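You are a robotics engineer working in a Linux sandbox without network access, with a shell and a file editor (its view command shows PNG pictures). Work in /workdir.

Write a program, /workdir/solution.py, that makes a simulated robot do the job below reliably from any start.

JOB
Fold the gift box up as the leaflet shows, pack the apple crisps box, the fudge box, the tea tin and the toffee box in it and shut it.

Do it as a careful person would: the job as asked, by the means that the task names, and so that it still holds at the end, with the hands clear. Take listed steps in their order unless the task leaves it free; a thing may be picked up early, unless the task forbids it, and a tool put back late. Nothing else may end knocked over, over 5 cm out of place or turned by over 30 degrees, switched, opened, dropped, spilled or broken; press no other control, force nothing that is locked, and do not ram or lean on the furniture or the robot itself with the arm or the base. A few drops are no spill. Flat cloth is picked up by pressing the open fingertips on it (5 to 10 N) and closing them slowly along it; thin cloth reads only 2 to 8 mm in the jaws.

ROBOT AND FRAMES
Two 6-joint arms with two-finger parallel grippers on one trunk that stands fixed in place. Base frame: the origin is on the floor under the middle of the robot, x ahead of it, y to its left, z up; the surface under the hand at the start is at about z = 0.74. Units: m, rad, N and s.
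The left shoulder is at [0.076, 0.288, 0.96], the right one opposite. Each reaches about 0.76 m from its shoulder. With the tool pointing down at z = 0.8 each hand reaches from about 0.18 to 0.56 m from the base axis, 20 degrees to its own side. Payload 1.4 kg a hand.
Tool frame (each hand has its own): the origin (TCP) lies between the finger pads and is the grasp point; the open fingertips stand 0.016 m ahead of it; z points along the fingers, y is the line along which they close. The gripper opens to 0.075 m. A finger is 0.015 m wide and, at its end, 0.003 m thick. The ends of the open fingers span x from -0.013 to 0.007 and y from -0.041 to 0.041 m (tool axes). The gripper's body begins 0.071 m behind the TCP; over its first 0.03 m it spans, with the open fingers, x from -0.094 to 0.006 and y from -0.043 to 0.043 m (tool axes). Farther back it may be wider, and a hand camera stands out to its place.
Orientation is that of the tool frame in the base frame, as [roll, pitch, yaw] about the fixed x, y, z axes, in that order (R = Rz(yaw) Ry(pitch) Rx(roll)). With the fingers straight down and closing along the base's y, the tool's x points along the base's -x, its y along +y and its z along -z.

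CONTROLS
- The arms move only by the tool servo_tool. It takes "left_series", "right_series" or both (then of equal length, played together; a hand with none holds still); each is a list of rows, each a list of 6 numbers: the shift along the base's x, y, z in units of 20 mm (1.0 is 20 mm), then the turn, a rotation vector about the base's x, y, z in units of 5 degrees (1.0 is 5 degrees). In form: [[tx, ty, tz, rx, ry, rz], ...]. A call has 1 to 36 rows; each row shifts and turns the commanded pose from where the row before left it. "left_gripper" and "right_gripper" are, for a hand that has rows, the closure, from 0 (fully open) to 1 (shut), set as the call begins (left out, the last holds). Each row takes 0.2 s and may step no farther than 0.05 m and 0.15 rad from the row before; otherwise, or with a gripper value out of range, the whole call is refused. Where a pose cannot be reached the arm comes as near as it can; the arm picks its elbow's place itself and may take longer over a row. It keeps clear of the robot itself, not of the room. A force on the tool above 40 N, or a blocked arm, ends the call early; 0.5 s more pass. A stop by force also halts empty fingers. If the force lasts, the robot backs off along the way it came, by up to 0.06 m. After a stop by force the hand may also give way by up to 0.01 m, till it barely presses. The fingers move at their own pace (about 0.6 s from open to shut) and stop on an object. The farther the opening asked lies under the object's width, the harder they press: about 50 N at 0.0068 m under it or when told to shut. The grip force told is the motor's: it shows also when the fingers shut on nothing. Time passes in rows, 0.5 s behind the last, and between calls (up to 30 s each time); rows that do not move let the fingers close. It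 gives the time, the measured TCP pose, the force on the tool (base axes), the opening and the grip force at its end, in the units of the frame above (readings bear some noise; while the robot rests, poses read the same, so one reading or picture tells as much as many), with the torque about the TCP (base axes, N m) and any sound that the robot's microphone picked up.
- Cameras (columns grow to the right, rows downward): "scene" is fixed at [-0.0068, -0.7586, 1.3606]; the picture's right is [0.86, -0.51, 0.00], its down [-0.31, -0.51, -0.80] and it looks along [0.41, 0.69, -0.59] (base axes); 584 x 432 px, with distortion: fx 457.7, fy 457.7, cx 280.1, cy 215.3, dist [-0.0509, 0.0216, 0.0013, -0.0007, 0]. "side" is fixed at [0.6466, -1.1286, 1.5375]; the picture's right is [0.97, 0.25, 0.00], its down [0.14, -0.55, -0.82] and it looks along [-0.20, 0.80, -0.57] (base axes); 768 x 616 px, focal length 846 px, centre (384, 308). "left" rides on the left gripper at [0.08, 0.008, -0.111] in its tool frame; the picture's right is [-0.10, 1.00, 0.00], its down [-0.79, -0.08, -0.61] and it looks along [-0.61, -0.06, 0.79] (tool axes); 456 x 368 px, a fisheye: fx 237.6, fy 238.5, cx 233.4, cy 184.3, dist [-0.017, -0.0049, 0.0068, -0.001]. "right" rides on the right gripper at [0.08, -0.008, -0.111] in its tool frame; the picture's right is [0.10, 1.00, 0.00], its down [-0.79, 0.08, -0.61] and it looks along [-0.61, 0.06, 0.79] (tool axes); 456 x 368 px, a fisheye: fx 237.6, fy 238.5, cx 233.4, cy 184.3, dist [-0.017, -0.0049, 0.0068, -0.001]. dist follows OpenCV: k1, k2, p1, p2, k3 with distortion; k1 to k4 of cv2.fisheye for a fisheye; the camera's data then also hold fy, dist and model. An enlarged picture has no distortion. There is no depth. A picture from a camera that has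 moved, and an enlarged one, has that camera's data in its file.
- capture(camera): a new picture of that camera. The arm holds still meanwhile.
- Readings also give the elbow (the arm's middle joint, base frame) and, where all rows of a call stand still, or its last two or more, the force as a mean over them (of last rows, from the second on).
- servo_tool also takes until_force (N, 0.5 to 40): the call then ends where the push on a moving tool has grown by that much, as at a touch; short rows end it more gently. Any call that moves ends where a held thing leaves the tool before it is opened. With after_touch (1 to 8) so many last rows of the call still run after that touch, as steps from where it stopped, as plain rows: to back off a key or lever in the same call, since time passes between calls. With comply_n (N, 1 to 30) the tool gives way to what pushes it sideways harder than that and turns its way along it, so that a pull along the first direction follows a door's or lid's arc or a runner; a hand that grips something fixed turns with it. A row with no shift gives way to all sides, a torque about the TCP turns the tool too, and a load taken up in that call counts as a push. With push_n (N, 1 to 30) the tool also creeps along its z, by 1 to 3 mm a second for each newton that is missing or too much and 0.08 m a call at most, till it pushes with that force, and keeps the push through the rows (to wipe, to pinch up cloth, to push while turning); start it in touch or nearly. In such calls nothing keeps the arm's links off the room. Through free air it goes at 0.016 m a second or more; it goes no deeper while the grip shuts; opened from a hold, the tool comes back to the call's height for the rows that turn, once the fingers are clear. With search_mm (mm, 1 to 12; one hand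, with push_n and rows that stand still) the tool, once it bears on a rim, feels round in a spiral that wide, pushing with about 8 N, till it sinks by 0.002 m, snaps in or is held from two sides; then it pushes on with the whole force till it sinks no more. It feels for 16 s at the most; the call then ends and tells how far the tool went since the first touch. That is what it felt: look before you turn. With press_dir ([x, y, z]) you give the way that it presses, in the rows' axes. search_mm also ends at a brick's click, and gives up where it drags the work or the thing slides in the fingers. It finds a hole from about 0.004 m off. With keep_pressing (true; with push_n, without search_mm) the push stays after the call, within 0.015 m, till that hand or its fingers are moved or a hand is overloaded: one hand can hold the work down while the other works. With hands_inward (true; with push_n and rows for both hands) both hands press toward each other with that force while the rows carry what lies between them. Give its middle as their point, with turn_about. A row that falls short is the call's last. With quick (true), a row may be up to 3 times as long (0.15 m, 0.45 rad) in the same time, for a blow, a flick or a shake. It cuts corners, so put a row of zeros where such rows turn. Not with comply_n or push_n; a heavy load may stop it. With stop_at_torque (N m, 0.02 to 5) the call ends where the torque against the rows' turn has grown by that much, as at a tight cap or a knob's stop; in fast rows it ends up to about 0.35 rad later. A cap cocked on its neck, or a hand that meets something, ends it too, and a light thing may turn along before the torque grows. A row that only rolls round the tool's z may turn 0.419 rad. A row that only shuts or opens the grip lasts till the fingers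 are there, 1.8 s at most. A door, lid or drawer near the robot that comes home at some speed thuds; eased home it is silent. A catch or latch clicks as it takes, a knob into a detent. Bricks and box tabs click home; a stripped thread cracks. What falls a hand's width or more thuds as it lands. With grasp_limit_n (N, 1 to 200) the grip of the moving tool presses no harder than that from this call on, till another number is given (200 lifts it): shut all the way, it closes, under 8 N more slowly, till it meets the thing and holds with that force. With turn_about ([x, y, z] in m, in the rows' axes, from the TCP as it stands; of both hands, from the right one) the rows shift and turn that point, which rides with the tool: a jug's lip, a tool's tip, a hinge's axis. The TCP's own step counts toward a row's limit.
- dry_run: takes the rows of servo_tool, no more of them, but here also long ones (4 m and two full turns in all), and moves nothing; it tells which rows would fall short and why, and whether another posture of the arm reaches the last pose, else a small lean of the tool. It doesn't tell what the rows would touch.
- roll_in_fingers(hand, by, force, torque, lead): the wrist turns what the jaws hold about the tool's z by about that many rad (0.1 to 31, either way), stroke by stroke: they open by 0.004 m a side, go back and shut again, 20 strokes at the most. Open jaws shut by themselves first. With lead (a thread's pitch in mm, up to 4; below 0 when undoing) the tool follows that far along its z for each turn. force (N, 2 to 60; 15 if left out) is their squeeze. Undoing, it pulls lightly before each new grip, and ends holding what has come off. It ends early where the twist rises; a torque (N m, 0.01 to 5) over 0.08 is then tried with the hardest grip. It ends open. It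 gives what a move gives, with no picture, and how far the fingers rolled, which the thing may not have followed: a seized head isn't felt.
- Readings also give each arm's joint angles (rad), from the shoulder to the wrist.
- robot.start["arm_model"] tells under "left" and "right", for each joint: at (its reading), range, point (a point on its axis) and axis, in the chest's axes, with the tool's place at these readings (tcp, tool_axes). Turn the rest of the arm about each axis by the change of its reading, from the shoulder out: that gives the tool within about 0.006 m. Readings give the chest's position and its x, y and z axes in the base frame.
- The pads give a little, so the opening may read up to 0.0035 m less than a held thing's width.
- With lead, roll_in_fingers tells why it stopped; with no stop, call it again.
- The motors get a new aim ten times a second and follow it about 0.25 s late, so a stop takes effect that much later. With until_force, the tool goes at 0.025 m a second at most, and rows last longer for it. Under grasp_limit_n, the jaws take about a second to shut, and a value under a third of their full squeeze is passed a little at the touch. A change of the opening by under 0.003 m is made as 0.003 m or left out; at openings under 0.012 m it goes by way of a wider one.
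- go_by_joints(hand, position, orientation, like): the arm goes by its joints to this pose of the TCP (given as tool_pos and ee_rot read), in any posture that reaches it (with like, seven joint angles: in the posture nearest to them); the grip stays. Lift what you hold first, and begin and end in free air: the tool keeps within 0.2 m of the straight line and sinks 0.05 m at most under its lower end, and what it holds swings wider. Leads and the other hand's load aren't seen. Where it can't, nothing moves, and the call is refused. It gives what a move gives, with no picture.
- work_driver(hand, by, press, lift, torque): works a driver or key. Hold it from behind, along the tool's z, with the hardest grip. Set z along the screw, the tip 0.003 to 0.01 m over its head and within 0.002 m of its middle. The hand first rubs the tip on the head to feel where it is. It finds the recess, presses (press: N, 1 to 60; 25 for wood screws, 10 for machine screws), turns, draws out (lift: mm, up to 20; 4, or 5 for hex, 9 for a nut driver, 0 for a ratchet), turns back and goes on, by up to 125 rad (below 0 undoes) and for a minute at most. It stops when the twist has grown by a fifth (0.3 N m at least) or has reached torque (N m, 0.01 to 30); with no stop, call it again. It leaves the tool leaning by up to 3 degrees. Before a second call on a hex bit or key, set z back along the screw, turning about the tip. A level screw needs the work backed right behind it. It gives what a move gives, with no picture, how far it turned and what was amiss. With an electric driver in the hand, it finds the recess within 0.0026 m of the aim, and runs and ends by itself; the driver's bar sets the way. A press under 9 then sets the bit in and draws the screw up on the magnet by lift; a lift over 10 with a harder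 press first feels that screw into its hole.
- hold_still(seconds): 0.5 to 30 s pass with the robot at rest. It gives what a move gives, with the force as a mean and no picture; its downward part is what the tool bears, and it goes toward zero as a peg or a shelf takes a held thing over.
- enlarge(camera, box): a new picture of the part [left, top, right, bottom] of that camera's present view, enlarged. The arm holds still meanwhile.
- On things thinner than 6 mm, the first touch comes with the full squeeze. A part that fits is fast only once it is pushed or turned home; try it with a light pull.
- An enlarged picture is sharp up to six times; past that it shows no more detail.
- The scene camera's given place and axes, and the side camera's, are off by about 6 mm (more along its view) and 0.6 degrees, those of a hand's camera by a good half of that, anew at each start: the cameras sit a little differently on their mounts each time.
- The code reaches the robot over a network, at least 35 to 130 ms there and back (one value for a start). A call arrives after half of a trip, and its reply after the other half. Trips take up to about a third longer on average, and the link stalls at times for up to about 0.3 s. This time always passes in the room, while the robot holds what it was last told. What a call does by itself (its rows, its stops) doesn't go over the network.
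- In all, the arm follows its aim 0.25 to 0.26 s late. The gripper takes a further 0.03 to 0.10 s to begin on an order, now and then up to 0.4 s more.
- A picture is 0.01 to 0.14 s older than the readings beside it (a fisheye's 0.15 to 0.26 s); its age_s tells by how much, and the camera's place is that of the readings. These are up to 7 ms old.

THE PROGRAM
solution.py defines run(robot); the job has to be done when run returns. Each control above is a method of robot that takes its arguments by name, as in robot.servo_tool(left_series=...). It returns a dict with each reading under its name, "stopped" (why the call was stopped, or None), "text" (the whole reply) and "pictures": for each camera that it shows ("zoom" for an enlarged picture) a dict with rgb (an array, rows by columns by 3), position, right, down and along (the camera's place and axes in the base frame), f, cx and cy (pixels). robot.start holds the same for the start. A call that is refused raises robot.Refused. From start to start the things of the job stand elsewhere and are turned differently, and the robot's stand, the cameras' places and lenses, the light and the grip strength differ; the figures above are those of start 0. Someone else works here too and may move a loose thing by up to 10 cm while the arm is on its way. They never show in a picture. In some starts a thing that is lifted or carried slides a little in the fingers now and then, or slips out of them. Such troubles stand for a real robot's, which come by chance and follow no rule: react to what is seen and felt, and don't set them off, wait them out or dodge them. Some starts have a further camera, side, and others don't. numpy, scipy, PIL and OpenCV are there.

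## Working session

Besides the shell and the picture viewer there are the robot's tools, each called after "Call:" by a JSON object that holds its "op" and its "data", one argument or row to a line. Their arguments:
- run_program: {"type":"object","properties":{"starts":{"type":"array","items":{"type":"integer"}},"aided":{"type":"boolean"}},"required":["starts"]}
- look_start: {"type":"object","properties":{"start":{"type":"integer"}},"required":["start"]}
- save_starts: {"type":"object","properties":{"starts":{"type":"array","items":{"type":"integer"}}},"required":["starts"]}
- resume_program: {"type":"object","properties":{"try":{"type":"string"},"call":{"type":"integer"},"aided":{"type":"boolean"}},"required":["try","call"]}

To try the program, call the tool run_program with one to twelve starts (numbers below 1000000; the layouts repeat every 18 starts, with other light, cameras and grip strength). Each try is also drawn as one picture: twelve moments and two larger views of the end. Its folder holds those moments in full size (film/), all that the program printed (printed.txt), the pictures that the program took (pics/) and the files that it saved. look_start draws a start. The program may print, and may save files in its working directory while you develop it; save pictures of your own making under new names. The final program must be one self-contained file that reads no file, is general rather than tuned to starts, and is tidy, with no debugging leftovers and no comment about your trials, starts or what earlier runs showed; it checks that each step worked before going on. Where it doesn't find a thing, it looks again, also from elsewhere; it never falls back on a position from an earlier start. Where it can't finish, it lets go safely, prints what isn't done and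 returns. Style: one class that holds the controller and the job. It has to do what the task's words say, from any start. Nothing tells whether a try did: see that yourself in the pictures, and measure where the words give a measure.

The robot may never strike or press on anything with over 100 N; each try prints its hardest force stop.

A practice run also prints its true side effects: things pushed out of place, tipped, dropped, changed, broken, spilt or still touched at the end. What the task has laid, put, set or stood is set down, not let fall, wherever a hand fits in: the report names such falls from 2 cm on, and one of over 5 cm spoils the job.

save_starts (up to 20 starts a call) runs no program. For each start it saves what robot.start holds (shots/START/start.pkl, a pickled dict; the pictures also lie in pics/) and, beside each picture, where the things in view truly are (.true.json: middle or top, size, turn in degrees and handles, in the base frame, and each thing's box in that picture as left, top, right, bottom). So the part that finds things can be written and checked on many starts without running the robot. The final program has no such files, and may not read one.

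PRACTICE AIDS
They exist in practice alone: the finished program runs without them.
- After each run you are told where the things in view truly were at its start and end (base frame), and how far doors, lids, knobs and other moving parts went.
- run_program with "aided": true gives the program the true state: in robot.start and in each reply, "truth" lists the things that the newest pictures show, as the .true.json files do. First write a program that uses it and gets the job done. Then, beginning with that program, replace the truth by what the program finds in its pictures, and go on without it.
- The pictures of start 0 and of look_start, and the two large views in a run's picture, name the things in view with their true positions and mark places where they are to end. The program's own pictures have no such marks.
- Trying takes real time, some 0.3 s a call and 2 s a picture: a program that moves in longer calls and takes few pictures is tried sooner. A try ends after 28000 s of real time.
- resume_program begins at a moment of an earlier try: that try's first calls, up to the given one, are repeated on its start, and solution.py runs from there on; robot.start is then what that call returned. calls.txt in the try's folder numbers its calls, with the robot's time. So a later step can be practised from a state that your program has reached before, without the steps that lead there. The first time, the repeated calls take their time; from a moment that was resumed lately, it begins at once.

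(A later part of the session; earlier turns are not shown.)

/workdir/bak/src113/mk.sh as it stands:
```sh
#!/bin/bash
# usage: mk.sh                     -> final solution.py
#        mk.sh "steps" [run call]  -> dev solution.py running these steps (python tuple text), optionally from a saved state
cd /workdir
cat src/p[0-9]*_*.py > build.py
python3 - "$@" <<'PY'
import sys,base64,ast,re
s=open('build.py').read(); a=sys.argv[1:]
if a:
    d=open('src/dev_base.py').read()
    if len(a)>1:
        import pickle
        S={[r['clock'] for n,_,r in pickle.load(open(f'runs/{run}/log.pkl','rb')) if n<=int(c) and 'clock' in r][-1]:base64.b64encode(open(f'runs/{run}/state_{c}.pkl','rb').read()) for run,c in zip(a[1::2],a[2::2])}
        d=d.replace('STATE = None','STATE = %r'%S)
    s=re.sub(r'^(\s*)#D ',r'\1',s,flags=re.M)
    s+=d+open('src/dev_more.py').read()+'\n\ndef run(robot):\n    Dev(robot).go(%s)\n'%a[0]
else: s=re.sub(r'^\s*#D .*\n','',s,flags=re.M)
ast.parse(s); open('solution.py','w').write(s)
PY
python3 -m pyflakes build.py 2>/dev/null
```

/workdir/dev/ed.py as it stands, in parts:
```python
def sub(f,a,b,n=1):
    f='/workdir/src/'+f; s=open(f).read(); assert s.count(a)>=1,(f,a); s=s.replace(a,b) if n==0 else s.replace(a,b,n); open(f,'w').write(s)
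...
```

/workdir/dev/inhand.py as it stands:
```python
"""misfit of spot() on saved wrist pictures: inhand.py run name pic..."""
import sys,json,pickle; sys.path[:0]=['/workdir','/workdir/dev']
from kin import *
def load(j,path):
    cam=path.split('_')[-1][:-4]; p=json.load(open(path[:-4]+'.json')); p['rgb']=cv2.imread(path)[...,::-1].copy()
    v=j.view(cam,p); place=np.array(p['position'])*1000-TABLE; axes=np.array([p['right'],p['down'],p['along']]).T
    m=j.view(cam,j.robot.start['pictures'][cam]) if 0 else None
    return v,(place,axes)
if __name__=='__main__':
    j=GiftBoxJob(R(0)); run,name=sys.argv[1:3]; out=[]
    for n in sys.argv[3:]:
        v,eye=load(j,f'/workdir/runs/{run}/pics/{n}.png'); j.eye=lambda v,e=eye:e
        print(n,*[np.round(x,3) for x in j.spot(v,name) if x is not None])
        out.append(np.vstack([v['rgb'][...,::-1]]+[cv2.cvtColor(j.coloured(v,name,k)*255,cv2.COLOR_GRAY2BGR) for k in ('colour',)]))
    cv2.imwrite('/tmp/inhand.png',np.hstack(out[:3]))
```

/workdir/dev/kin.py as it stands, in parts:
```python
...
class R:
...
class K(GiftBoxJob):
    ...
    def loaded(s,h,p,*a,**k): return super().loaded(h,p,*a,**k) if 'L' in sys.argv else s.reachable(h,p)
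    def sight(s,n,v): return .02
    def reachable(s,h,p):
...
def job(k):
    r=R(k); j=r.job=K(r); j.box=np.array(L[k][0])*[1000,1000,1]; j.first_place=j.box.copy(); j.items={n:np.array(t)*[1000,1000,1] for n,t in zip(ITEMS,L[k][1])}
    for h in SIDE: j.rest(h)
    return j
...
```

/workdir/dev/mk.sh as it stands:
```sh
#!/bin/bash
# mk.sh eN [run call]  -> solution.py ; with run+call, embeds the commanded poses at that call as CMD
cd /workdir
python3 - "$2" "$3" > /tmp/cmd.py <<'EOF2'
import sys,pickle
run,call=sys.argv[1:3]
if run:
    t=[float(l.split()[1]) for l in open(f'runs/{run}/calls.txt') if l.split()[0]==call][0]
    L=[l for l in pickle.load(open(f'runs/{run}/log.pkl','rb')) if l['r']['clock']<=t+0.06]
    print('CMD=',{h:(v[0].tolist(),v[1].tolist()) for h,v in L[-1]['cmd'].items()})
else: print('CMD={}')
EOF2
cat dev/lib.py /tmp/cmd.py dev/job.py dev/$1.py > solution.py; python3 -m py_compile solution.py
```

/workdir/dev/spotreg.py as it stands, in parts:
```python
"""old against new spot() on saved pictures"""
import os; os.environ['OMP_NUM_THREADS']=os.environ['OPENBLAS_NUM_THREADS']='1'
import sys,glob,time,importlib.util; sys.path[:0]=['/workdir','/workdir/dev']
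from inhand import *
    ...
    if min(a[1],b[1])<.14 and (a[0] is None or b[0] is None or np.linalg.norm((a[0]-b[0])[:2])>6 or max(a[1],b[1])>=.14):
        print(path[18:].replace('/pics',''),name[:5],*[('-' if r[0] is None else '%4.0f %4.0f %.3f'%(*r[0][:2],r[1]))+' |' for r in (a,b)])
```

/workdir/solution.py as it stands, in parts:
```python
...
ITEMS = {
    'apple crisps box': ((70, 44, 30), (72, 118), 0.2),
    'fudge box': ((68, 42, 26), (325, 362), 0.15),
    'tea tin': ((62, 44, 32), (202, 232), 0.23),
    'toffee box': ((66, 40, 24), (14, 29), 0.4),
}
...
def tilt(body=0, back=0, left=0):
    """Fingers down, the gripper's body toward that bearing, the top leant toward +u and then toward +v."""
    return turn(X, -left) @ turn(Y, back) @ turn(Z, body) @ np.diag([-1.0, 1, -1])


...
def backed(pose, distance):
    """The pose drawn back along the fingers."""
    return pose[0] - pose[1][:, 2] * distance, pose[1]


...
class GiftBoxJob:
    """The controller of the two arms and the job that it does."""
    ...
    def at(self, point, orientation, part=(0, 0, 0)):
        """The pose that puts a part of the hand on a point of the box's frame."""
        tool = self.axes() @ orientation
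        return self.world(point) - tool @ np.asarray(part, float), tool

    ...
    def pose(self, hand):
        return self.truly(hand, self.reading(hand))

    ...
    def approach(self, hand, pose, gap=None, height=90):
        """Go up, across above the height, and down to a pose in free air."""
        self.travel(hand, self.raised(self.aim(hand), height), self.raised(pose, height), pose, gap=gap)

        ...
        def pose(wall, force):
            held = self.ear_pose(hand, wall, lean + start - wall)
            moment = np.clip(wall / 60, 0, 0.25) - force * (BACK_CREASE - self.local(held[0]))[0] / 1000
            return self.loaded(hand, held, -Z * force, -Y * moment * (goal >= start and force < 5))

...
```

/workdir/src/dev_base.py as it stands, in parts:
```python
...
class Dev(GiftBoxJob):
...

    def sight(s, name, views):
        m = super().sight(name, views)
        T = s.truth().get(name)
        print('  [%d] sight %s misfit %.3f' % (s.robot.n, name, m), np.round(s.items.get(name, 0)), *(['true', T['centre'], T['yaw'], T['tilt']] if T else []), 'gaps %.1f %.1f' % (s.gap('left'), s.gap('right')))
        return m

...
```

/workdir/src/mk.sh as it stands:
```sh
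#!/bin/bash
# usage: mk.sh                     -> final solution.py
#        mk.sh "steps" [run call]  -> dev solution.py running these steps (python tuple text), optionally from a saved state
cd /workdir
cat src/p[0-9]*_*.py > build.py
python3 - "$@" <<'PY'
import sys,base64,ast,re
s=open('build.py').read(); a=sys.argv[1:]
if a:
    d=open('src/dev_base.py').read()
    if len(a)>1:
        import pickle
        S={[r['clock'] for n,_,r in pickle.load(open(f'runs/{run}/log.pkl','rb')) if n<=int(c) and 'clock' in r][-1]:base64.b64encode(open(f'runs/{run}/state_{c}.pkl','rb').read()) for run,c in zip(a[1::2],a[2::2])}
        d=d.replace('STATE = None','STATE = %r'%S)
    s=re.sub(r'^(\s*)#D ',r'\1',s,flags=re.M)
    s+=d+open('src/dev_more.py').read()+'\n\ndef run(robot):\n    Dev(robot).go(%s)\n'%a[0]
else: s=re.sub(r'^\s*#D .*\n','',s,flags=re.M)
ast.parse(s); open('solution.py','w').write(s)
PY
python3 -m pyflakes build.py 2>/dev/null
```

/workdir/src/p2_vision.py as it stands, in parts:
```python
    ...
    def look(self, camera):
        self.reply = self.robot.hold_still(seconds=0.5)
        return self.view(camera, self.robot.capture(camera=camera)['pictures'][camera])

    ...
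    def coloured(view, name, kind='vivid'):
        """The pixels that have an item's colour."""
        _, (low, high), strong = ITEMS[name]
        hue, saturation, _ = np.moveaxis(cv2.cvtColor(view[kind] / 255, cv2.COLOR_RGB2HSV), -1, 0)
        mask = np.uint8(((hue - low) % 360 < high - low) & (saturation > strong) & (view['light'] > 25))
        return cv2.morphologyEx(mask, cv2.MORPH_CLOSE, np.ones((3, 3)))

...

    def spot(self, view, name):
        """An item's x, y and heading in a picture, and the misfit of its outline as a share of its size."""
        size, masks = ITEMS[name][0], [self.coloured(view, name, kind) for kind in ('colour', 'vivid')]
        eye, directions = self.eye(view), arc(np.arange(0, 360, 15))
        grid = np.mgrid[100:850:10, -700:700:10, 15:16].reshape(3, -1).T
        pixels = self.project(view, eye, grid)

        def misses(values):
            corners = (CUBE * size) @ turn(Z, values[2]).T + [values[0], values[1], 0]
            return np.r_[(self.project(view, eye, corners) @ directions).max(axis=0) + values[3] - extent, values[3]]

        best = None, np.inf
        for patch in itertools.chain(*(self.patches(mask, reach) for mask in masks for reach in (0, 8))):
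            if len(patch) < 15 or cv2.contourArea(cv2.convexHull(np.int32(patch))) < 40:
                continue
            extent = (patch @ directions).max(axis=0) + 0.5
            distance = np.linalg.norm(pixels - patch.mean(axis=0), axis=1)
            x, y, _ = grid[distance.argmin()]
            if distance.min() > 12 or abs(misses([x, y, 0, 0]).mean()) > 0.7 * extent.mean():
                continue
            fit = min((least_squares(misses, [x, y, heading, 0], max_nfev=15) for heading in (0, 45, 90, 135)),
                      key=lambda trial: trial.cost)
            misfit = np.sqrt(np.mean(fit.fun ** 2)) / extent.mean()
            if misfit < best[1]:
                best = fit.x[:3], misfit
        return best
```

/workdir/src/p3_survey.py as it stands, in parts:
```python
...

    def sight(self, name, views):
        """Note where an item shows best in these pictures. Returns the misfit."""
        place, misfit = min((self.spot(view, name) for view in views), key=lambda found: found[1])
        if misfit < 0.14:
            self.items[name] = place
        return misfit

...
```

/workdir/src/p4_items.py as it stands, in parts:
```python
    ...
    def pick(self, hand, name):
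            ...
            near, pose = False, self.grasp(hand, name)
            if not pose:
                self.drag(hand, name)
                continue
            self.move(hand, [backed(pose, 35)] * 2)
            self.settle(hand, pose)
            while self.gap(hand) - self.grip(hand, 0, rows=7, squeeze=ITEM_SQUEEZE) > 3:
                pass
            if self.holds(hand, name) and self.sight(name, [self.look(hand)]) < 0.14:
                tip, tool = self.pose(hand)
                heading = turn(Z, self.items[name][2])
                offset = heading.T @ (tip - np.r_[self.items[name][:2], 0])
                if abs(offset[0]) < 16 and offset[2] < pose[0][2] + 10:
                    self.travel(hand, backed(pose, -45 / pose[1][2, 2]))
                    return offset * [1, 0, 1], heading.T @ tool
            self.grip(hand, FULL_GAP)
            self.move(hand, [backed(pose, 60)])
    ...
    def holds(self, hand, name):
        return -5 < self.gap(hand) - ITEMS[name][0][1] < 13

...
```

```bash
cd /workdir && cp bak/src113/p2_vision.py src/p2_vision.py && python3 - <<'E'
import sys; sys.path[:0]=['/workdir/dev']
from ed import *
sub('p2_vision.py','''    def spot(self, view, name):
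        """An item's x, y and heading in a picture, and the misfit of its outline as a share of its size."""
        size, masks = ITEMS[name][0], [self.coloured(view, name, kind) for kind in ('colour', 'vivid')]
''','''    def spot(self, view, name, bridge=0):
        """An item's x, y and heading in a picture, and the misfit of its outline as a share of its size.

        Patches of its colour that lie up to so many pixels apart count as one."""
        size, kernel = ITEMS[name][0], np.ones((bridge + 1, bridge + 1))
        masks = [cv2.dilate(self.coloured(view, name, kind), kernel) for kind in ('colour', 'vivid')]
''')
sub('p2_vision.py','''.max(axis=0) + 0.5
''','''.max(axis=0) + 0.5 - bridge / 2 * np.abs(directions).sum(axis=0)
''')
sub('p3_survey.py','''    def sight(self, name, views):
        """Note where an item shows best in these pictures. Returns the misfit."""
        place, misfit = min((self.spot(view, name) for view in views), key=lambda found: found[1])
''','''    def sight(self, name, views, gripped=False):
        """Note where an item shows best in these pictures. Returns the misfit.

        The fingers' shadows may break the outline of an item that is gripped."""
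        place, misfit = min((self.spot(view, name, bridge) for view in views
                             for bridge in ((0, 16) if gripped else (0,))), key=lambda found: found[1])
''')
sub('p4_items.py','''self.holds(hand, name) and self.sight(name, [self.look(hand)]) < 0.14''','''self.holds(hand, name) and self.sight(name, [self.look(hand)], gripped=True) < 0.14''')
sub('dev_base.py','''    def sight(s, name, views):
        m = super().sight(name, views)''','''    def sight(s, name, views, **k):
        m = super().sight(name, views, **k)''')
E
sed -i 's/def sight(s,n,v): return .02/def sight(s,n,v,**k): return .02/' dev/kin.py
bash src/mk.sh; awk 'length>120' solution.py | wc -l
python3 dev/spotreg.py | head
cat > dev/gripreg.py <<'E'
"""in-hand pictures (the item fills the jaws): misfit with and without bridging"""
import os; os.environ['OMP_NUM_THREADS']=os.environ['OPENBLAS_NUM_THREADS']='1'
import sys,glob; sys.path[:0]=['/workdir','/workdir/dev']
from inhand import *
from multiprocessing import Pool
cv2.setNumThreads(1); j=GiftBoxJob(R(0))
def one(path):
    v,eye=load(j,path); j.eye=lambda v,e=eye:e
    if eye[0][2]>150: return None
    n=max(ITEMS,key=lambda n:j.coloured(v,n)[90:240,170:300].sum())
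    if j.coloured(v,n)[90:240,170:300].sum()<900: return None
    return path,n,j.spot(v,n),j.spot(v,n,16),eye[0][2]
files=[f for r in (103,111,113) for f in sorted(glob.glob(f'/workdir/runs/{r}_start*/pics/*.png')) if '/000_' not in f and 'scene' not in f]
with Pool(6) as p: res=[r for r in p.map(one,files,4) if r]
print(len(res),'old misfit pct',np.percentile([r[2][1] for r in res],[50,90,99]).round(3),'new',np.percentile([min(r[2][1],r[3][1]) for r in res],[50,90,99]).round(3))
for path,n,a,b,z in res:
    if a[1]>.07 or (b[1]<a[1] and np.linalg.norm((a[0]-b[0])[:2])>3):
        print(path[14:].replace('/pics',''),n[:5],'z%.0f'%z,*[('-' if r[0] is None else '%4.0f %4.0f %.3f'%(*r[0][:2],r[1]))+' |' for r in (a,b)])
E
python3 dev/gripreg.py | head -70; diff bak/solution_113.py solution.py
```

```text
0
1041
time 0.02651895479731026 0.02651427337944289 0.3302976900000001
315 old misfit pct [0.022 0.051 0.173] new [0.02  0.036 0.094]
103_start29/523_left.png fudge z133  411  441 0.089 |  410  437 0.017 |
103_start32/186_right.png tea t z124  541 -226 0.120 |  549 -229 0.043 |
103_start32/567_right.png tea t z141  401 -469 0.088 |  402 -471 0.037 |
103_start38/086_right.png toffe z132  376   37 0.084 |  371   25 0.230 |
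103_start40/087_right.png toffe z130  386   15 0.175 |  496 -194 0.279 |
111_start45/042_left.png toffe z134    1 -162 0.096 |  570 -1169 0.167 |
111_start46/166_right.png tea t z139  456 -413 0.117 |  458 -418 0.035 |
111_start50/187_right.png tea t z126  546 -224 0.072 |  547 -225 0.045 |
111_start51/117_left.png fudge z70  638  198 0.071 |  642  197 0.021 |
113_start55/137_right.png tea t z140  466 -343 0.105 |  468 -347 0.062 |
113_start56/565_left.png fudge z133  418  474 0.080 |  418  470 0.017 |
113_start57/558_left.png fudge z135  327  459 0.198 |  342  442 0.013 |
113_start57/574_left.png fudge z135  361  415 0.184 |  340  441 0.012 |
113_start57/589_left.png fudge z136  327  457 0.142 |  340  440 0.010 |
113_start57/605_left.png fudge z135  328  454 0.154 |  338  439 0.013 |
113_start57/620_left.png fudge z135  327  451 0.158 |  337  438 0.013 |
113_start57/635_left.png fudge z136  326  452 0.147 |  337  438 0.009 |
113_start57/651_left.png fudge z136  327  451 0.156 |  336  438 0.011 |
113_start57/666_left.png fudge z134  323  453 0.140 |  335  437 0.014 |
113_start58/163_right.png tea t z138  513 -404 0.079 |  514 -407 0.037 |
113_start59/088_right.png toffe z134  684   20 0.161 |  646  -11 0.283 |
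113_start59/518_left.png fudge z132  405  440 0.097 |  411  434 0.017 |
113_start61/138_right.png tea t z139  302 -288 0.092 |  304 -291 0.033 |
113_start61/510_left.png fudge z135  433  448 0.091 |  432  444 0.013 |
113_start63/089_right.png toffe z134  503 -114 0.303 |  502 -113 0.289 |
113_start64/563_left.png fudge z132  386  440 0.083 |  387  436 0.016 |
113_start64/592_right.png tea t z138  450 -413 0.117 |  452 -417 0.037 |
113_start65/515_left.png fudge z136  434  431 0.100 |  434  426 0.013 |
166a167
>         self.last_stop = ''
343c344
<             self.adrift = set(SIDE)
---
>             self.adrift, self.last_stop = set(SIDE), stop
376c377,383
<         self.require(self.move(hand, way, gap, step=35), 'the %s hand met something on its way' % hand)
---
>         arrived = self.move(hand, way, gap, step=35)
>         if not arrived and 'blocked' in self.last_stop:
>             # An arm that trails far behind also counts as blocked, so go on once more at half the pace.
>             tip, tool = self.pose(hand)
>             passed = np.argmin([np.linalg.norm(np.r_[pose[0] - tip, between(tool, pose[1]) * 200]) for pose in way])
>             arrived = self.move(hand, [pose for pose in way[passed:] for _ in range(2)], gap, step=18)
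>         self.require(arrived, 'the %s hand met something on its way' % hand)
617,619c624,629
<     def spot(self, view, name):
<         """An item's x, y and heading in a picture, and the misfit of its outline as a share of its size."""
<         size, masks = ITEMS[name][0], [self.coloured(view, name, kind) for kind in ('colour', 'vivid')]
---
>     def spot(self, view, name, bridge=0):
>         """An item's x, y and heading in a picture, and the misfit of its outline as a share of its size.
> 
>         Patches of its colour that lie up to so many pixels apart count as one."""
>         size, kernel = ITEMS[name][0], np.ones((bridge + 1, bridge + 1))
>         masks = [cv2.dilate(self.coloured(view, name, kind), kernel) for kind in ('colour', 'vivid')]
633c643
<             extent = (contour[:, 0] @ directions).max(axis=0) + 0.5
---
>             extent = (contour[:, 0] @ directions).max(axis=0) + 0.5 - bridge / 2 * np.abs(directions).sum(axis=0)
704,706c714,719
<     def sight(self, name, views):
<         """Note where an item shows best in these pictures. Returns the misfit."""
<         place, misfit = min((self.spot(view, name) for view in views), key=lambda found: found[1])
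---
>     def sight(self, name, views, gripped=False):
>         """Note where an item shows best in these pictures. Returns the misfit.
> 
>         The fingers' shadows may break the outline of an item that is gripped."""
>         place, misfit = min((self.spot(view, name, bridge) for view in views
>                              for bridge in ((0, 16) if gripped else (0,))), key=lambda found: found[1])
806c819
<             if self.holds(hand, name) and self.sight(name, [self.look(hand)]) < 0.14:
---
>             if self.holds(hand, name) and self.sight(name, [self.look(hand)], gripped=True) < 0.14:
```

```bash
cd /workdir && python3 - <<'E'
import sys; sys.path[:0]=['/workdir','/workdir/dev']
from kin import *
for blocks,reason in ((1,'the arm was blocked'),(2,'the arm was blocked'),(1,'force above 40 N')):
    j=job(0); r=j.robot; plain=r.servo_tool; left=[blocks]; log=[]
    def tool(**k):
        log.append({a:len(b) for a,b in k.items() if 'series' in a})
        if 'left_series' in k and left[0]:
            left[0]-=1; k['left_series']=k['left_series'][:5]
            return dict(plain(**k),stopped='stopped in row 5 (left hand): %s; the commanded pose is now the measured one'%reason)
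        return plain(**k)
    r.servo_tool=tool; goal=backed(j.at([0,50,4],tilt(0,-20,14)),125)
    try: j.approach('left',goal,0); print('arrived, miss',(j.pose('left')[0]-goal[0]).round(1),log)
    except RuntimeError as e: print(e,log)
E
bash src/mk.sh; cp solution.py bak/solution_116.py; rm -rf bak/src116; cp -r src bak/src116
```

```text
arrived, miss [-0.  0.  0.] [{'left_series': 19}, {'right_series': 1}, {'left_series': 36}, {'left_series': 5}]
the left hand met something on its way [{'left_series': 19}, {'right_series': 1}, {'left_series': 36}, {'right_series': 1}]
the left hand met something on its way [{'left_series': 19}, {'right_series': 1}]
```

Call:
{"op": "run_program", "data": {
  "starts": [54,57,66,67,68,69,70,71,72,73,74,75]
}}

```text
start 54: the program ran to its end; ended at 1113 s after 601 calls; force stops 0; side effects: none; picture: runs/116_start54/film.png
truly, at the start (base frame, m): gift box middle [0.342, -0.112, 0.741], turned -74.0 degrees; apple crisps box middle [0.467, 0.264, 0.755], turned 56.0 degrees; gift box inside top [0.346, -0.111, 0.743], turned -74.0 degrees; fudge box middle [0.469, 0.147, 0.753], turned 85.0 degrees; tea tin middle [0.338, -0.477, 0.756], turned -158.0 degrees; toffee box middle [0.572, -0.274, 0.752], turned 176.0 degrees; gift box right outer wall middle [0.378, -0.242, 0.741], turned to 0.0 degrees (shut 90.0, open 0.0); gift box left wall top middle [0.296, 0.052, 0.741], turned to 0.0 degrees (shut 90.0, open 0.0); gift box right wall top middle [0.387, -0.275, 0.741], turned to 0.0 degrees (shut 90.0, open 0.0); gift box left inner wall middle [0.287, 0.085, 0.741], turned to 0.0 degrees (shut 90.0, open 0.0); gift box left outer wall middle [0.306, 0.018, 0.741], turned to 0.0 degrees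 (shut 90.0, open 0.0); gift box right inner wall middle [0.396, -0.308, 0.741], turned to 0.0 degrees (shut 90.0, open 0.0); gift box left back ear middle [0.396, 0.036, 0.741], turned to 0.0 degrees (shut 90.0, open 0.0); gift box right front ear middle [0.287, -0.259, 0.741], turned to -0.0 degrees (shut 90.0, open 0.0); gift box right back ear middle [0.464, -0.21, 0.741], turned to 0.0 degrees (shut 90.0, open 0.0); gift box left front ear middle [0.219, -0.014, 0.741], turned to -0.0 degrees (shut 90.0, open 0.0)
truly, at the end (base frame, m): gift box middle [0.438, -0.002, 0.741], turned -90.0 degrees; apple crisps box middle [0.474, 0.04, 0.758], turned -89.0 degrees; gift box inside top [0.442, -0.002, 0.743], turned -90.0 degrees; fudge box middle [0.476, -0.031, 0.756], turned -91.0 degrees; tea tin middle [0.418, -0.04, 0.759], turned -90.0 degrees; toffee box middle [0.419, 0.032, 0.755], turned 88.0 degrees; gift box left wall top middle [0.438, 0.098, 0.805], turned to 88.3 degrees (shut 90.0, open 0.0); gift box left front ear middle [0.404, 0.098, 0.772], turned to 89.5 degrees (shut 90.0, open 0.0); gift box right wall top middle [0.438, -0.103, 0.805], turned to 87.4 degrees (shut 90.0, open 0.0); gift box right front ear middle [0.404, -0.102, 0.772], turned to 89.5 degrees (shut 90.0, open 0.0); gift box left outer wall middle [0.438, 0.101, 0.773], turned to 89.6 degrees (shut 90.0, open 0.0); gift box right outer wall middle [0.438, -0.106, 0.773], turned to 89.6 degrees (shut 90.0, open 0.0); gift box left inner wall middle [0.438, 0.094, 0.774], turned to 91.1 degrees (shut 90.0, open 0.0); gift box left lid wing middle [0.439, 0.09, 0.779], turned to 89.0 degrees (shut 90.0, open 0.0); gift box right inner wall middle [0.438, -0.099, 0.774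], turned to 91.9 degrees (shut 90.0, open 0.0); gift box right lid wing middle [0.438, -0.095, 0.779], turned to 89.0 degrees (shut 90.0, open 0.0)
truly, parts that move: gift box right outer wall turns from 90 (shut) to 0 (open) degrees: 0 at the start, 0 to 90.4 on the way, 89.6 at the end; gift box left wall top turns from 90 (shut) to 0 (open) degrees: 0 at the start, 0 to 96.9 on the way, 88.3 at the end; gift box right wall top turns from 90 (shut) to 0 (open) degrees: 0 at the start, 0 to 98.3 on the way, 87.4 at the end; gift box left inner wall turns from 90 (shut) to 0 (open) degrees: 0 at the start, -1.1 to 114 on the way, 91.1 at the end; gift box left outer wall turns from 90 (shut) to 0 (open) degrees: 0 at the start, 0 to 90.1 on the way, 89.6 at the end; gift box right inner wall turns from 90 (shut) to 0 (open) degrees: 0 at the start, -1.3 to 110.1 on the way, 91.9 at the end; gift box left back ear turns from 90 (shut) to 0 (open) degrees: 0 at the start, 0 to 172 on the way, 89.6 at the end; gift box right front ear turns from 90 (shut) to 0 (open) degrees: -0 at the start, -78.9 to 172 on the way, 89.5 at the end
The box is folded, packed and shut.

start 57: the program ran to its end; ended at 1192 s after 651 calls; force stops 0; side effects: none; picture: runs/116_start57/film.png
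truly, at the start (base frame, m): gift box middle [0.404, -0.202, 0.741], turned -60.0 degrees; apple crisps box middle [0.638, 0.273, 0.755], turned -42.0 degrees; gift box inside top [0.408, -0.2, 0.743], turned -60.0 degrees; fudge box middle [0.512, 0.107, 0.753], turned 18.0 degrees; tea tin middle [0.645, -0.379, 0.756], turned 169.0 degrees; toffee box middle [0.626, -0.567, 0.752], turned 85.0 degrees; gift box left inner wall middle [0.301, -0.026, 0.741], turned to 0.0 degrees (shut 90.0, open 0.0); gift box left wall top middle [0.318, -0.056, 0.741], turned to 0.0 degrees (shut 90.0, open 0.0); gift box left outer wall middle [0.336, -0.086, 0.741], turned to 0.0 degrees (shut 90.0, open 0.0); gift box left back ear middle [0.419, -0.046, 0.741], turned to 0.0 degrees (shut 90.0, open 0.0); gift box left front ear middle [0.261, -0.138, 0.741], turned to -0.0 degrees (shut 90.0, open 0.0); gift box left lid wing middle [0.506, -0.009, 0.741], turned to 0.0 degrees (shut 90.0, open 0.0); gift box back wall middle [0.485, -0.155, 0.741], turned to -0.0 degrees (shut 90.0, open 0.0); gift box front wall middle [0.324, -0.249, 0.741], turned to 0.0 degrees (shut 90.0, open 0.0); gift box right front ear middle [0.389, -0.358, 0.741], turned to -0.0 degrees (shut 90.0, open 0.0); gift box lid middle [0.563, -0.109, 0.741], turned to -0.0 degrees (shut 90.0, open 0.0)
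truly, at the end (base frame, m): gift box middle [0.445, -0.001, 0.741], turned -90.0 degrees; apple crisps box middle [0.477, 0.042, 0.758], turned -89.0 degrees; gift box inside top [0.449, -0.001, 0.743], turned -90.0 degrees; fudge box middle [0.482, -0.036, 0.756], turned -90.0 degrees; tea tin middle [0.425, -0.04, 0.759], turned 88.0 degrees; toffee box middle [0.423, 0.033, 0.755], turned 90.0 degrees; gift box right wall top middle [0.445, -0.102, 0.805], turned to 88.7 degrees (shut 90.0, open 0.0); gift box left wall top middle [0.444, 0.099, 0.804], turned to 93.7 degrees (shut 90.0, open 0.0); gift box right front ear middle [0.411, -0.102, 0.772], turned to 89.5 degrees (shut 90.0, open 0.0); gift box left front ear middle [0.41, 0.099, 0.772], turned to 89.5 degrees (shut 90.0, open 0.0); gift box right outer wall middle [0.445, -0.105, 0.773], turned to 89.6 degrees (shut 90.0, open 0.0); gift box left outer wall middle [0.444, 0.102, 0.773], turned to 89.6 degrees (shut 90.0, open 0.0); gift box right inner wall middle [0.445, -0.098, 0.774], turned to 90.7 degrees (shut 90.0, open 0.0); gift box right lid wing middle [0.445, -0.094, 0.779], turned to 89.0 degrees (shut 90.0, open 0.0); gift box left inner wall middle [0.444, 0.095, 0.773], turned to 85.7 degrees (shut 90.0, open 0.0); gift box left lid wing middle [0.445, 0.091, 0.779], turned to 89.0 degrees (shut 90.0, open 0.0)
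truly, parts that move: gift box left inner wall turns from 90 (shut) to 0 (open) degrees: 0 at the start, -1.4 to 110.3 on the way, 85.7 at the end; gift box left wall top turns from 90 (shut) to 0 (open) degrees: 0 at the start, 0 to 98.2 on the way, 93.7 at the end; gift box left outer wall turns from 90 (shut) to 0 (open) degrees: 0 at the start, 0 to 90.1 on the way, 89.6 at the end; gift box left back ear turns from 90 (shut) to 0 (open) degrees: 0 at the start, 0 to 172 on the way, 89.6 at the end; gift box left front ear turns from 90 (shut) to 0 (open) degrees: -0 at the start, -77.6 to 172 on the way, 89.5 at the end; gift box left lid wing turns from 90 (shut) to 0 (open) degrees: 0 at the start, -3.9 to 93.5 on the way, 89 at the end; gift box back wall turns from 90 (shut) to 0 (open) degrees: -0 at the start, -0.1 to 92.2 on the way, 91.2 at the end; gift box front wall turns from 90 (shut) to 0 (open) degrees: 0 at the start, 0 to 161 on the way, 89.2 at the end
The box is folded, packed and shut.

start 66: the program ran to its end; ended at 1087 s after 620 calls; force stops 0; side effects: none; picture: runs/116_start66/film.png
truly, at the start (base frame, m): gift box middle [0.255, 0.02, 0.741], turned -95.0 degrees; apple crisps box middle [0.466, 0.32, 0.755], turned -37.0 degrees; gift box inside top [0.259, 0.02, 0.743], turned -95.0 degrees; fudge box middle [0.404, 0.22, 0.753], turned -168.0 degrees; tea tin middle [0.362, -0.265, 0.756], turned -65.0 degrees; toffee box middle [0.541, -0.243, 0.752], turned 104.0 degrees; gift box right back ear middle [0.335, -0.115, 0.741], turned to 0.0 degrees (shut 90.0, open 0.0); gift box right outer wall middle [0.243, -0.114, 0.741], turned to 0.0 degrees (shut 90.0, open 0.0); gift box right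 wall top middle [0.24, -0.149, 0.741], turned to 0.0 degrees (shut 90.0, open 0.0); gift box right inner wall middle [0.237, -0.183, 0.741], turned to 0.0 degrees (shut 90.0, open 0.0); gift box left outer wall middle [0.268, 0.155, 0.741], turned to 0.0 degrees (shut 90.0, open 0.0); gift box left wall top middle [0.271, 0.189, 0.741], turned to 0.0 degrees (shut 90.0, open 0.0); gift box left back ear middle [0.358, 0.139, 0.741], turned to 0.0 degrees (shut 90.0, open 0.0); gift box left inner wall middle [0.274, 0.223, 0.741], turned to 0.0 degrees (shut 90.0, open 0.0); gift box right lid wing middle [0.429, -0.112, 0.741], turned to 0.0 degrees (shut 90.0, open 0.0); gift box back wall middle [0.348, 0.012, 0.741], turned to -0.0 degrees (shut 90.0, open 0.0)
truly, at the end (base frame, m): gift box middle [0.439, -0.003, 0.741], turned -90.0 degrees; apple crisps box middle [0.476, 0.04, 0.758], turned 90.0 degrees; gift box inside top [0.443, -0.003, 0.743], turned -90.0 degrees; fudge box middle [0.475, -0.035, 0.756], turned 90.0 degrees; tea tin middle [0.42, -0.047, 0.759], turned -90.0 degrees; toffee box middle [0.422, 0.031, 0.755], turned 89.0 degrees; gift box right wall top middle [0.438, -0.103, 0.805], turned to 89.0 degrees (shut 90.0, open 0.0); gift box left wall top middle [0.439, 0.098, 0.804], turned to 93.9 degrees (shut 90.0, open 0.0); gift box left front ear middle [0.404, 0.098, 0.772], turned to 89.5 degrees (shut 90.0, open 0.0); gift box right outer wall middle [0.438, -0.106, 0.773], turned to 89.6 degrees (shut 90.0, open 0.0); gift box right inner wall middle [0.438, -0.099, 0.774], turned to 90.4 degrees (shut 90.0, open 0.0); gift box right lid wing middle [0.439, -0.095, 0.779], turned to 89.0 degrees (shut 90.0, open 0.0); gift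 box left outer wall middle [0.439, 0.101, 0.773], turned to 89.6 degrees (shut 90.0, open 0.0); gift box left inner wall middle [0.439, 0.094, 0.773], turned to 85.5 degrees (shut 90.0, open 0.0); gift box left lid wing middle [0.439, 0.09, 0.779], turned to 89.0 degrees (shut 90.0, open 0.0); gift box right back ear middle [0.472, -0.103, 0.771], turned to 89.6 degrees (shut 90.0, open 0.0)
truly, parts that move: gift box right back ear turns from 90 (shut) to 0 (open) degrees: 0 at the start, 0 to 172 on the way, 89.6 at the end; gift box right outer wall turns from 90 (shut) to 0 (open) degrees: 0 at the start, 0 to 90.4 on the way, 89.6 at the end; gift box right wall top turns from 90 (shut) to 0 (open) degrees: 0 at the start, 0 to 99.1 on the way, 89 at the end; gift box right inner wall turns from 90 (shut) to 0 (open) degrees: 0 at the start, -0.9 to 108.7 on the way, 90.4 at the end; gift box left outer wall turns from 90 (shut) to 0 (open) degrees: 0 at the start, 0 to 90.4 on the way, 89.6 at the end; gift box left wall top turns from 90 (shut) to 0 (open) degrees: 0 at the start, 0 to 113.5 on the way, 93.9 at the end; gift box left back ear turns from 90 (shut) to 0 (open) degrees: 0 at the start, 0 to 172 on the way, 89.6 at the end; gift box left inner wall turns from 90 (shut) to 0 (open) degrees: 0 at the start, -1.3 to 110.8 on the way, 85.5 at the end
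The box is folded, packed and shut.

start 67: the program ran to its end; ended at 1150 s after 640 calls; force stops 0; side effects: none; picture: runs/116_start67/film.png
truly, at the start (base frame, m): gift box middle [0.403, -0.163, 0.741], turned -69.0 degrees; apple crisps box middle [0.571, 0.125, 0.755], turned 60.0 degrees; gift box inside top [0.406, -0.161, 0.743], turned -69.0 degrees; fudge box middle [0.545, 0.253, 0.753], turned -4.0 degrees; tea tin middle [0.561, -0.486, 0.756], turned -70.0 degrees; toffee box middle [0.579, -0.338, 0.752], turned -58.0 degrees; gift box front wall middle [0.316, -0.196, 0.741], turned to 0.0 degrees (shut 90.0, open 0.0); gift box right front ear middle [0.363, -0.315, 0.741], turned to -0.0 degrees (shut 90.0, open 0.0); gift box right outer wall middle [0.452, -0.289, 0.741], turned to 0.0 degrees (shut 90.0, open 0.0); gift box right wall top middle [0.464, -0.321, 0.741], turned to 0.0 degrees (shut 90.0, open 0.0); gift box left front ear middle [0.271, -0.077, 0.741], turned to -0.0 degrees (shut 90.0, open 0.0); gift box right inner wall middle [0.477, -0.353, 0.741], turned to 0.0 degrees (shut 90.0, open 0.0); gift box left outer wall middle [0.354, -0.037, 0.741], turned to 0.0 degrees (shut 90.0, open 0.0); gift box back wall middle [0.489, -0.129, 0.741], turned to -0.0 degrees (shut 90.0, open 0.0); gift box right back ear middle [0.534, -0.248, 0.741], turned to 0.0 degrees (shut 90.0, open 0.0); gift box left wall top middle [0.341, -0.005, 0.741], turned to 0.0 degrees (shut 90.0, open 0.0)
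truly, at the end (base frame, m): gift box middle [0.438, 0.006, 0.741], turned -91.0 degrees; apple crisps box middle [0.475, 0.05, 0.758], turned -91.0 degrees; gift box inside top [0.442, 0.006, 0.743], turned -91.0 degrees; fudge box middle [0.472, -0.029, 0.756], turned -90.0 degrees; tea tin middle [0.417, -0.034, 0.759], turned -91.0 degrees; toffee box middle [0.421, 0.042, 0.755], turned -92.0 degrees; gift box left wall top middle [0.439, 0.107, 0.805], turned to 83.8 degrees (shut 90.0, open 0.0); gift box left front ear middle [0.405, 0.107, 0.772], turned to 89.5 degrees (shut 90.0, open 0.0); gift box right wall top middle [0.437, -0.094, 0.805], turned to 87.7 degrees (shut 90.0, open 0.0); gift box right front ear middle [0.403, -0.093, 0.772], turned to 89.5 degrees (shut 90.0, open 0.0); gift box left outer wall middle [0.439, 0.11, 0.773], turned to 89.6 degrees (shut 90.0, open 0.0); gift box left inner wall middle [0.439, 0.103, 0.774], turned to 95.5 degrees (shut 90.0, open 0.0); gift box right outer wall middle [0.437, -0.097, 0.773], turned to 89.6 degrees (shut 90.0, open 0.0); gift box left lid wing middle [0.44, 0.099, 0.779], turned to 89.0 degrees (shut 90.0, open 0.0); gift box right inner wall middle [0.437, -0.09, 0.774], turned to 91.7 degrees (shut 90.0, open 0.0); gift box right lid wing middle [0.438, -0.086, 0.779], turned to 89.0 degrees (shut 90.0, open 0.0)
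truly, parts that move: gift box front wall turns from 90 (shut) to 0 (open) degrees: 0 at the start, 0 to 161.3 on the way, 89.2 at the end; gift box right front ear turns from 90 (shut) to 0 (open) degrees: -0 at the start, -78.4 to 172 on the way, 89.5 at the end; gift box right outer wall turns from 90 (shut) to 0 (open) degrees: 0 at the start, 0 to 90.4 on the way, 89.6 at the end; gift box right wall top turns from 90 (shut) to 0 (open) degrees: 0 at the start, 0 to 107.7 on the way, 87.7 at the end; gift box left front ear turns from 90 (shut) to 0 (open) degrees: -0 at the start, -78.4 to 172 on the way, 89.5 at the end; gift box right inner wall turns from 90 (shut) to 0 (open) degrees: 0 at the start, -1.3 to 110.2 on the way, 91.7 at the end; gift box left outer wall turns from 90 (shut) to 0 (open) degrees: 0 at the start, 0 to 90.4 on the way, 89.6 at the end; gift box back wall turns from 90 (shut) to 0 (open) degrees: -0 at the start, -0 to 92.2 on the way, 91.2 at the end
The box is folded, packed and shut.

start 68: the program ran to its end; ended at 1101 s after 603 calls; force stops 0; side effects: none; picture: runs/116_start68/film.png
truly, at the start (base frame, m): gift box middle [0.27, 0.069, 0.741], turned -103.0 degrees; apple crisps box middle [0.262, 0.368, 0.755], turned -131.0 degrees; gift box inside top [0.274, 0.068, 0.743], turned -103.0 degrees; fudge box middle [0.443, 0.32, 0.753], turned -89.0 degrees; tea tin middle [0.549, -0.224, 0.756], turned -18.0 degrees; toffee box middle [0.375, -0.272, 0.752], turned -99.0 degrees; gift box right back ear middle [0.331, -0.075, 0.741], turned to 0.0 degrees (shut 90.0, open 0.0); gift box left back ear middle [0.388, 0.173, 0.741], turned to 0.0 degrees (shut 90.0, open 0.0); gift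 box left outer wall middle [0.3, 0.201, 0.741], turned to 0.0 degrees (shut 90.0, open 0.0); gift box left wall top middle [0.308, 0.235, 0.741], turned to 0.0 degrees (shut 90.0, open 0.0); gift box right outer wall middle [0.24, -0.062, 0.741], turned to 0.0 degrees (shut 90.0, open 0.0); gift box right wall top middle [0.232, -0.096, 0.741], turned to 0.0 degrees (shut 90.0, open 0.0); gift box left inner wall middle [0.315, 0.268, 0.741], turned to 0.0 degrees (shut 90.0, open 0.0); gift box right lid wing middle [0.425, -0.084, 0.741], turned to 0.0 degrees (shut 90.0, open 0.0); gift box right inner wall middle [0.225, -0.13, 0.741], turned to 0.0 degrees (shut 90.0, open 0.0); gift box back wall middle [0.361, 0.049, 0.741], turned to -0.0 degrees (shut 90.0, open 0.0)
truly, at the end (base frame, m): gift box middle [0.428, -0.002, 0.741], turned -90.0 degrees; apple crisps box middle [0.465, 0.046, 0.758], turned 90.0 degrees; gift box inside top [0.432, -0.002, 0.743], turned -90.0 degrees; fudge box middle [0.465, -0.031, 0.756], turned 90.0 degrees; tea tin middle [0.41, -0.045, 0.759], turned -92.0 degrees; toffee box middle [0.412, 0.03, 0.755], turned -91.0 degrees; gift box right wall top middle [0.428, -0.102, 0.805], turned to 89.7 degrees (shut 90.0, open 0.0); gift box left wall top middle [0.429, 0.098, 0.804], turned to 93.2 degrees (shut 90.0, open 0.0); gift box right front ear middle [0.393, -0.102, 0.772], turned to 89.5 degrees (shut 90.0, open 0.0); gift box left front ear middle [0.394, 0.098, 0.772], turned to 89.5 degrees (shut 90.0, open 0.0); gift box right outer wall middle [0.428, -0.106, 0.773], turned to 89.6 degrees (shut 90.0, open 0.0); gift box left outer wall middle [0.429, 0.102, 0.773], turned to 89.6 degrees (shut 90.0, open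 0.0); gift box right inner wall middle [0.428, -0.098, 0.774], turned to 89.7 degrees (shut 90.0, open 0.0); gift box right lid wing middle [0.428, -0.094, 0.779], turned to 89.0 degrees (shut 90.0, open 0.0); gift box left inner wall middle [0.429, 0.094, 0.773], turned to 86.2 degrees (shut 90.0, open 0.0); gift box left lid wing middle [0.429, 0.09, 0.779], turned to 89.0 degrees (shut 90.0, open 0.0)
truly, parts that move: gift box right back ear turns from 90 (shut) to 0 (open) degrees: 0 at the start, 0 to 172 on the way, 89.6 at the end; gift box left back ear turns from 90 (shut) to 0 (open) degrees: 0 at the start, 0 to 172 on the way, 89.6 at the end; gift box left outer wall turns from 90 (shut) to 0 (open) degrees: 0 at the start, 0 to 90.4 on the way, 89.6 at the end; gift box left wall top turns from 90 (shut) to 0 (open) degrees: 0 at the start, 0 to 109.2 on the way, 93.2 at the end; gift box right outer wall turns from 90 (shut) to 0 (open) degrees: 0 at the start, 0 to 90.4 on the way, 89.6 at the end; gift box right wall top turns from 90 (shut) to 0 (open) degrees: 0 at the start, 0 to 106.1 on the way, 89.7 at the end; gift box left inner wall turns from 90 (shut) to 0 (open) degrees: 0 at the start, -1.4 to 113.5 on the way, 86.2 at the end; gift box right lid wing turns from 90 (shut) to 0 (open) degrees: 0 at the start, -1.5 to 94.6 on the way, 89 at the end
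The box is folded, packed and shut.

start 69: the program ran to its end; ended at 1137 s after 627 calls; force stops 0; side effects: none; picture: runs/116_start69/film.png
truly, at the start (base frame, m): gift box middle [0.427, 0.019, 0.741], turned -99.0 degrees; apple crisps box middle [0.645, 0.347, 0.755], turned -29.0 degrees; gift box inside top [0.431, 0.019, 0.743], turned -99.0 degrees; fudge box middle [0.606, 0.253, 0.753], turned -41.0 degrees; tea tin middle [0.444, -0.318, 0.756], turned 88.0 degrees; toffee box middle [0.575, -0.278, 0.752], turned 3.0 degrees; gift box right front ear middle [0.317, -0.092, 0.741], turned to -0.0 degrees (shut 90.0, open 0.0); gift box left front ear middle [0.357, 0.159, 0.741], turned to -0.0 degrees (shut 90.0, open 0.0); gift box right outer wall middle [0.406, -0.114, 0.741], turned to 0.0 degrees (shut 90.0, open 0.0); gift box left outer wall middle [0.448, 0.153, 0.741], turned to 0.0 degrees (shut 90.0, open 0.0); gift box right wall top middle [0.401, -0.148, 0.741], turned to 0.0 degrees (shut 90.0, open 0.0); gift box left wall top middle [0.454, 0.187, 0.741], turned to 0.0 degrees (shut 90.0, open 0.0); gift box right inner wall middle [0.396, -0.182, 0.741], turned to 0.0 degrees (shut 90.0, open 0.0); gift box left inner wall middle [0.459, 0.221, 0.741], turned to 0.0 degrees (shut 90.0, open 0.0); gift box front wall middle [0.336, 0.034, 0.741], turned to 0.0 degrees (shut 90.0, open 0.0); gift box left back ear middle [0.538, 0.131, 0.741], turned to 0.0 degrees (shut 90.0, open 0.0)
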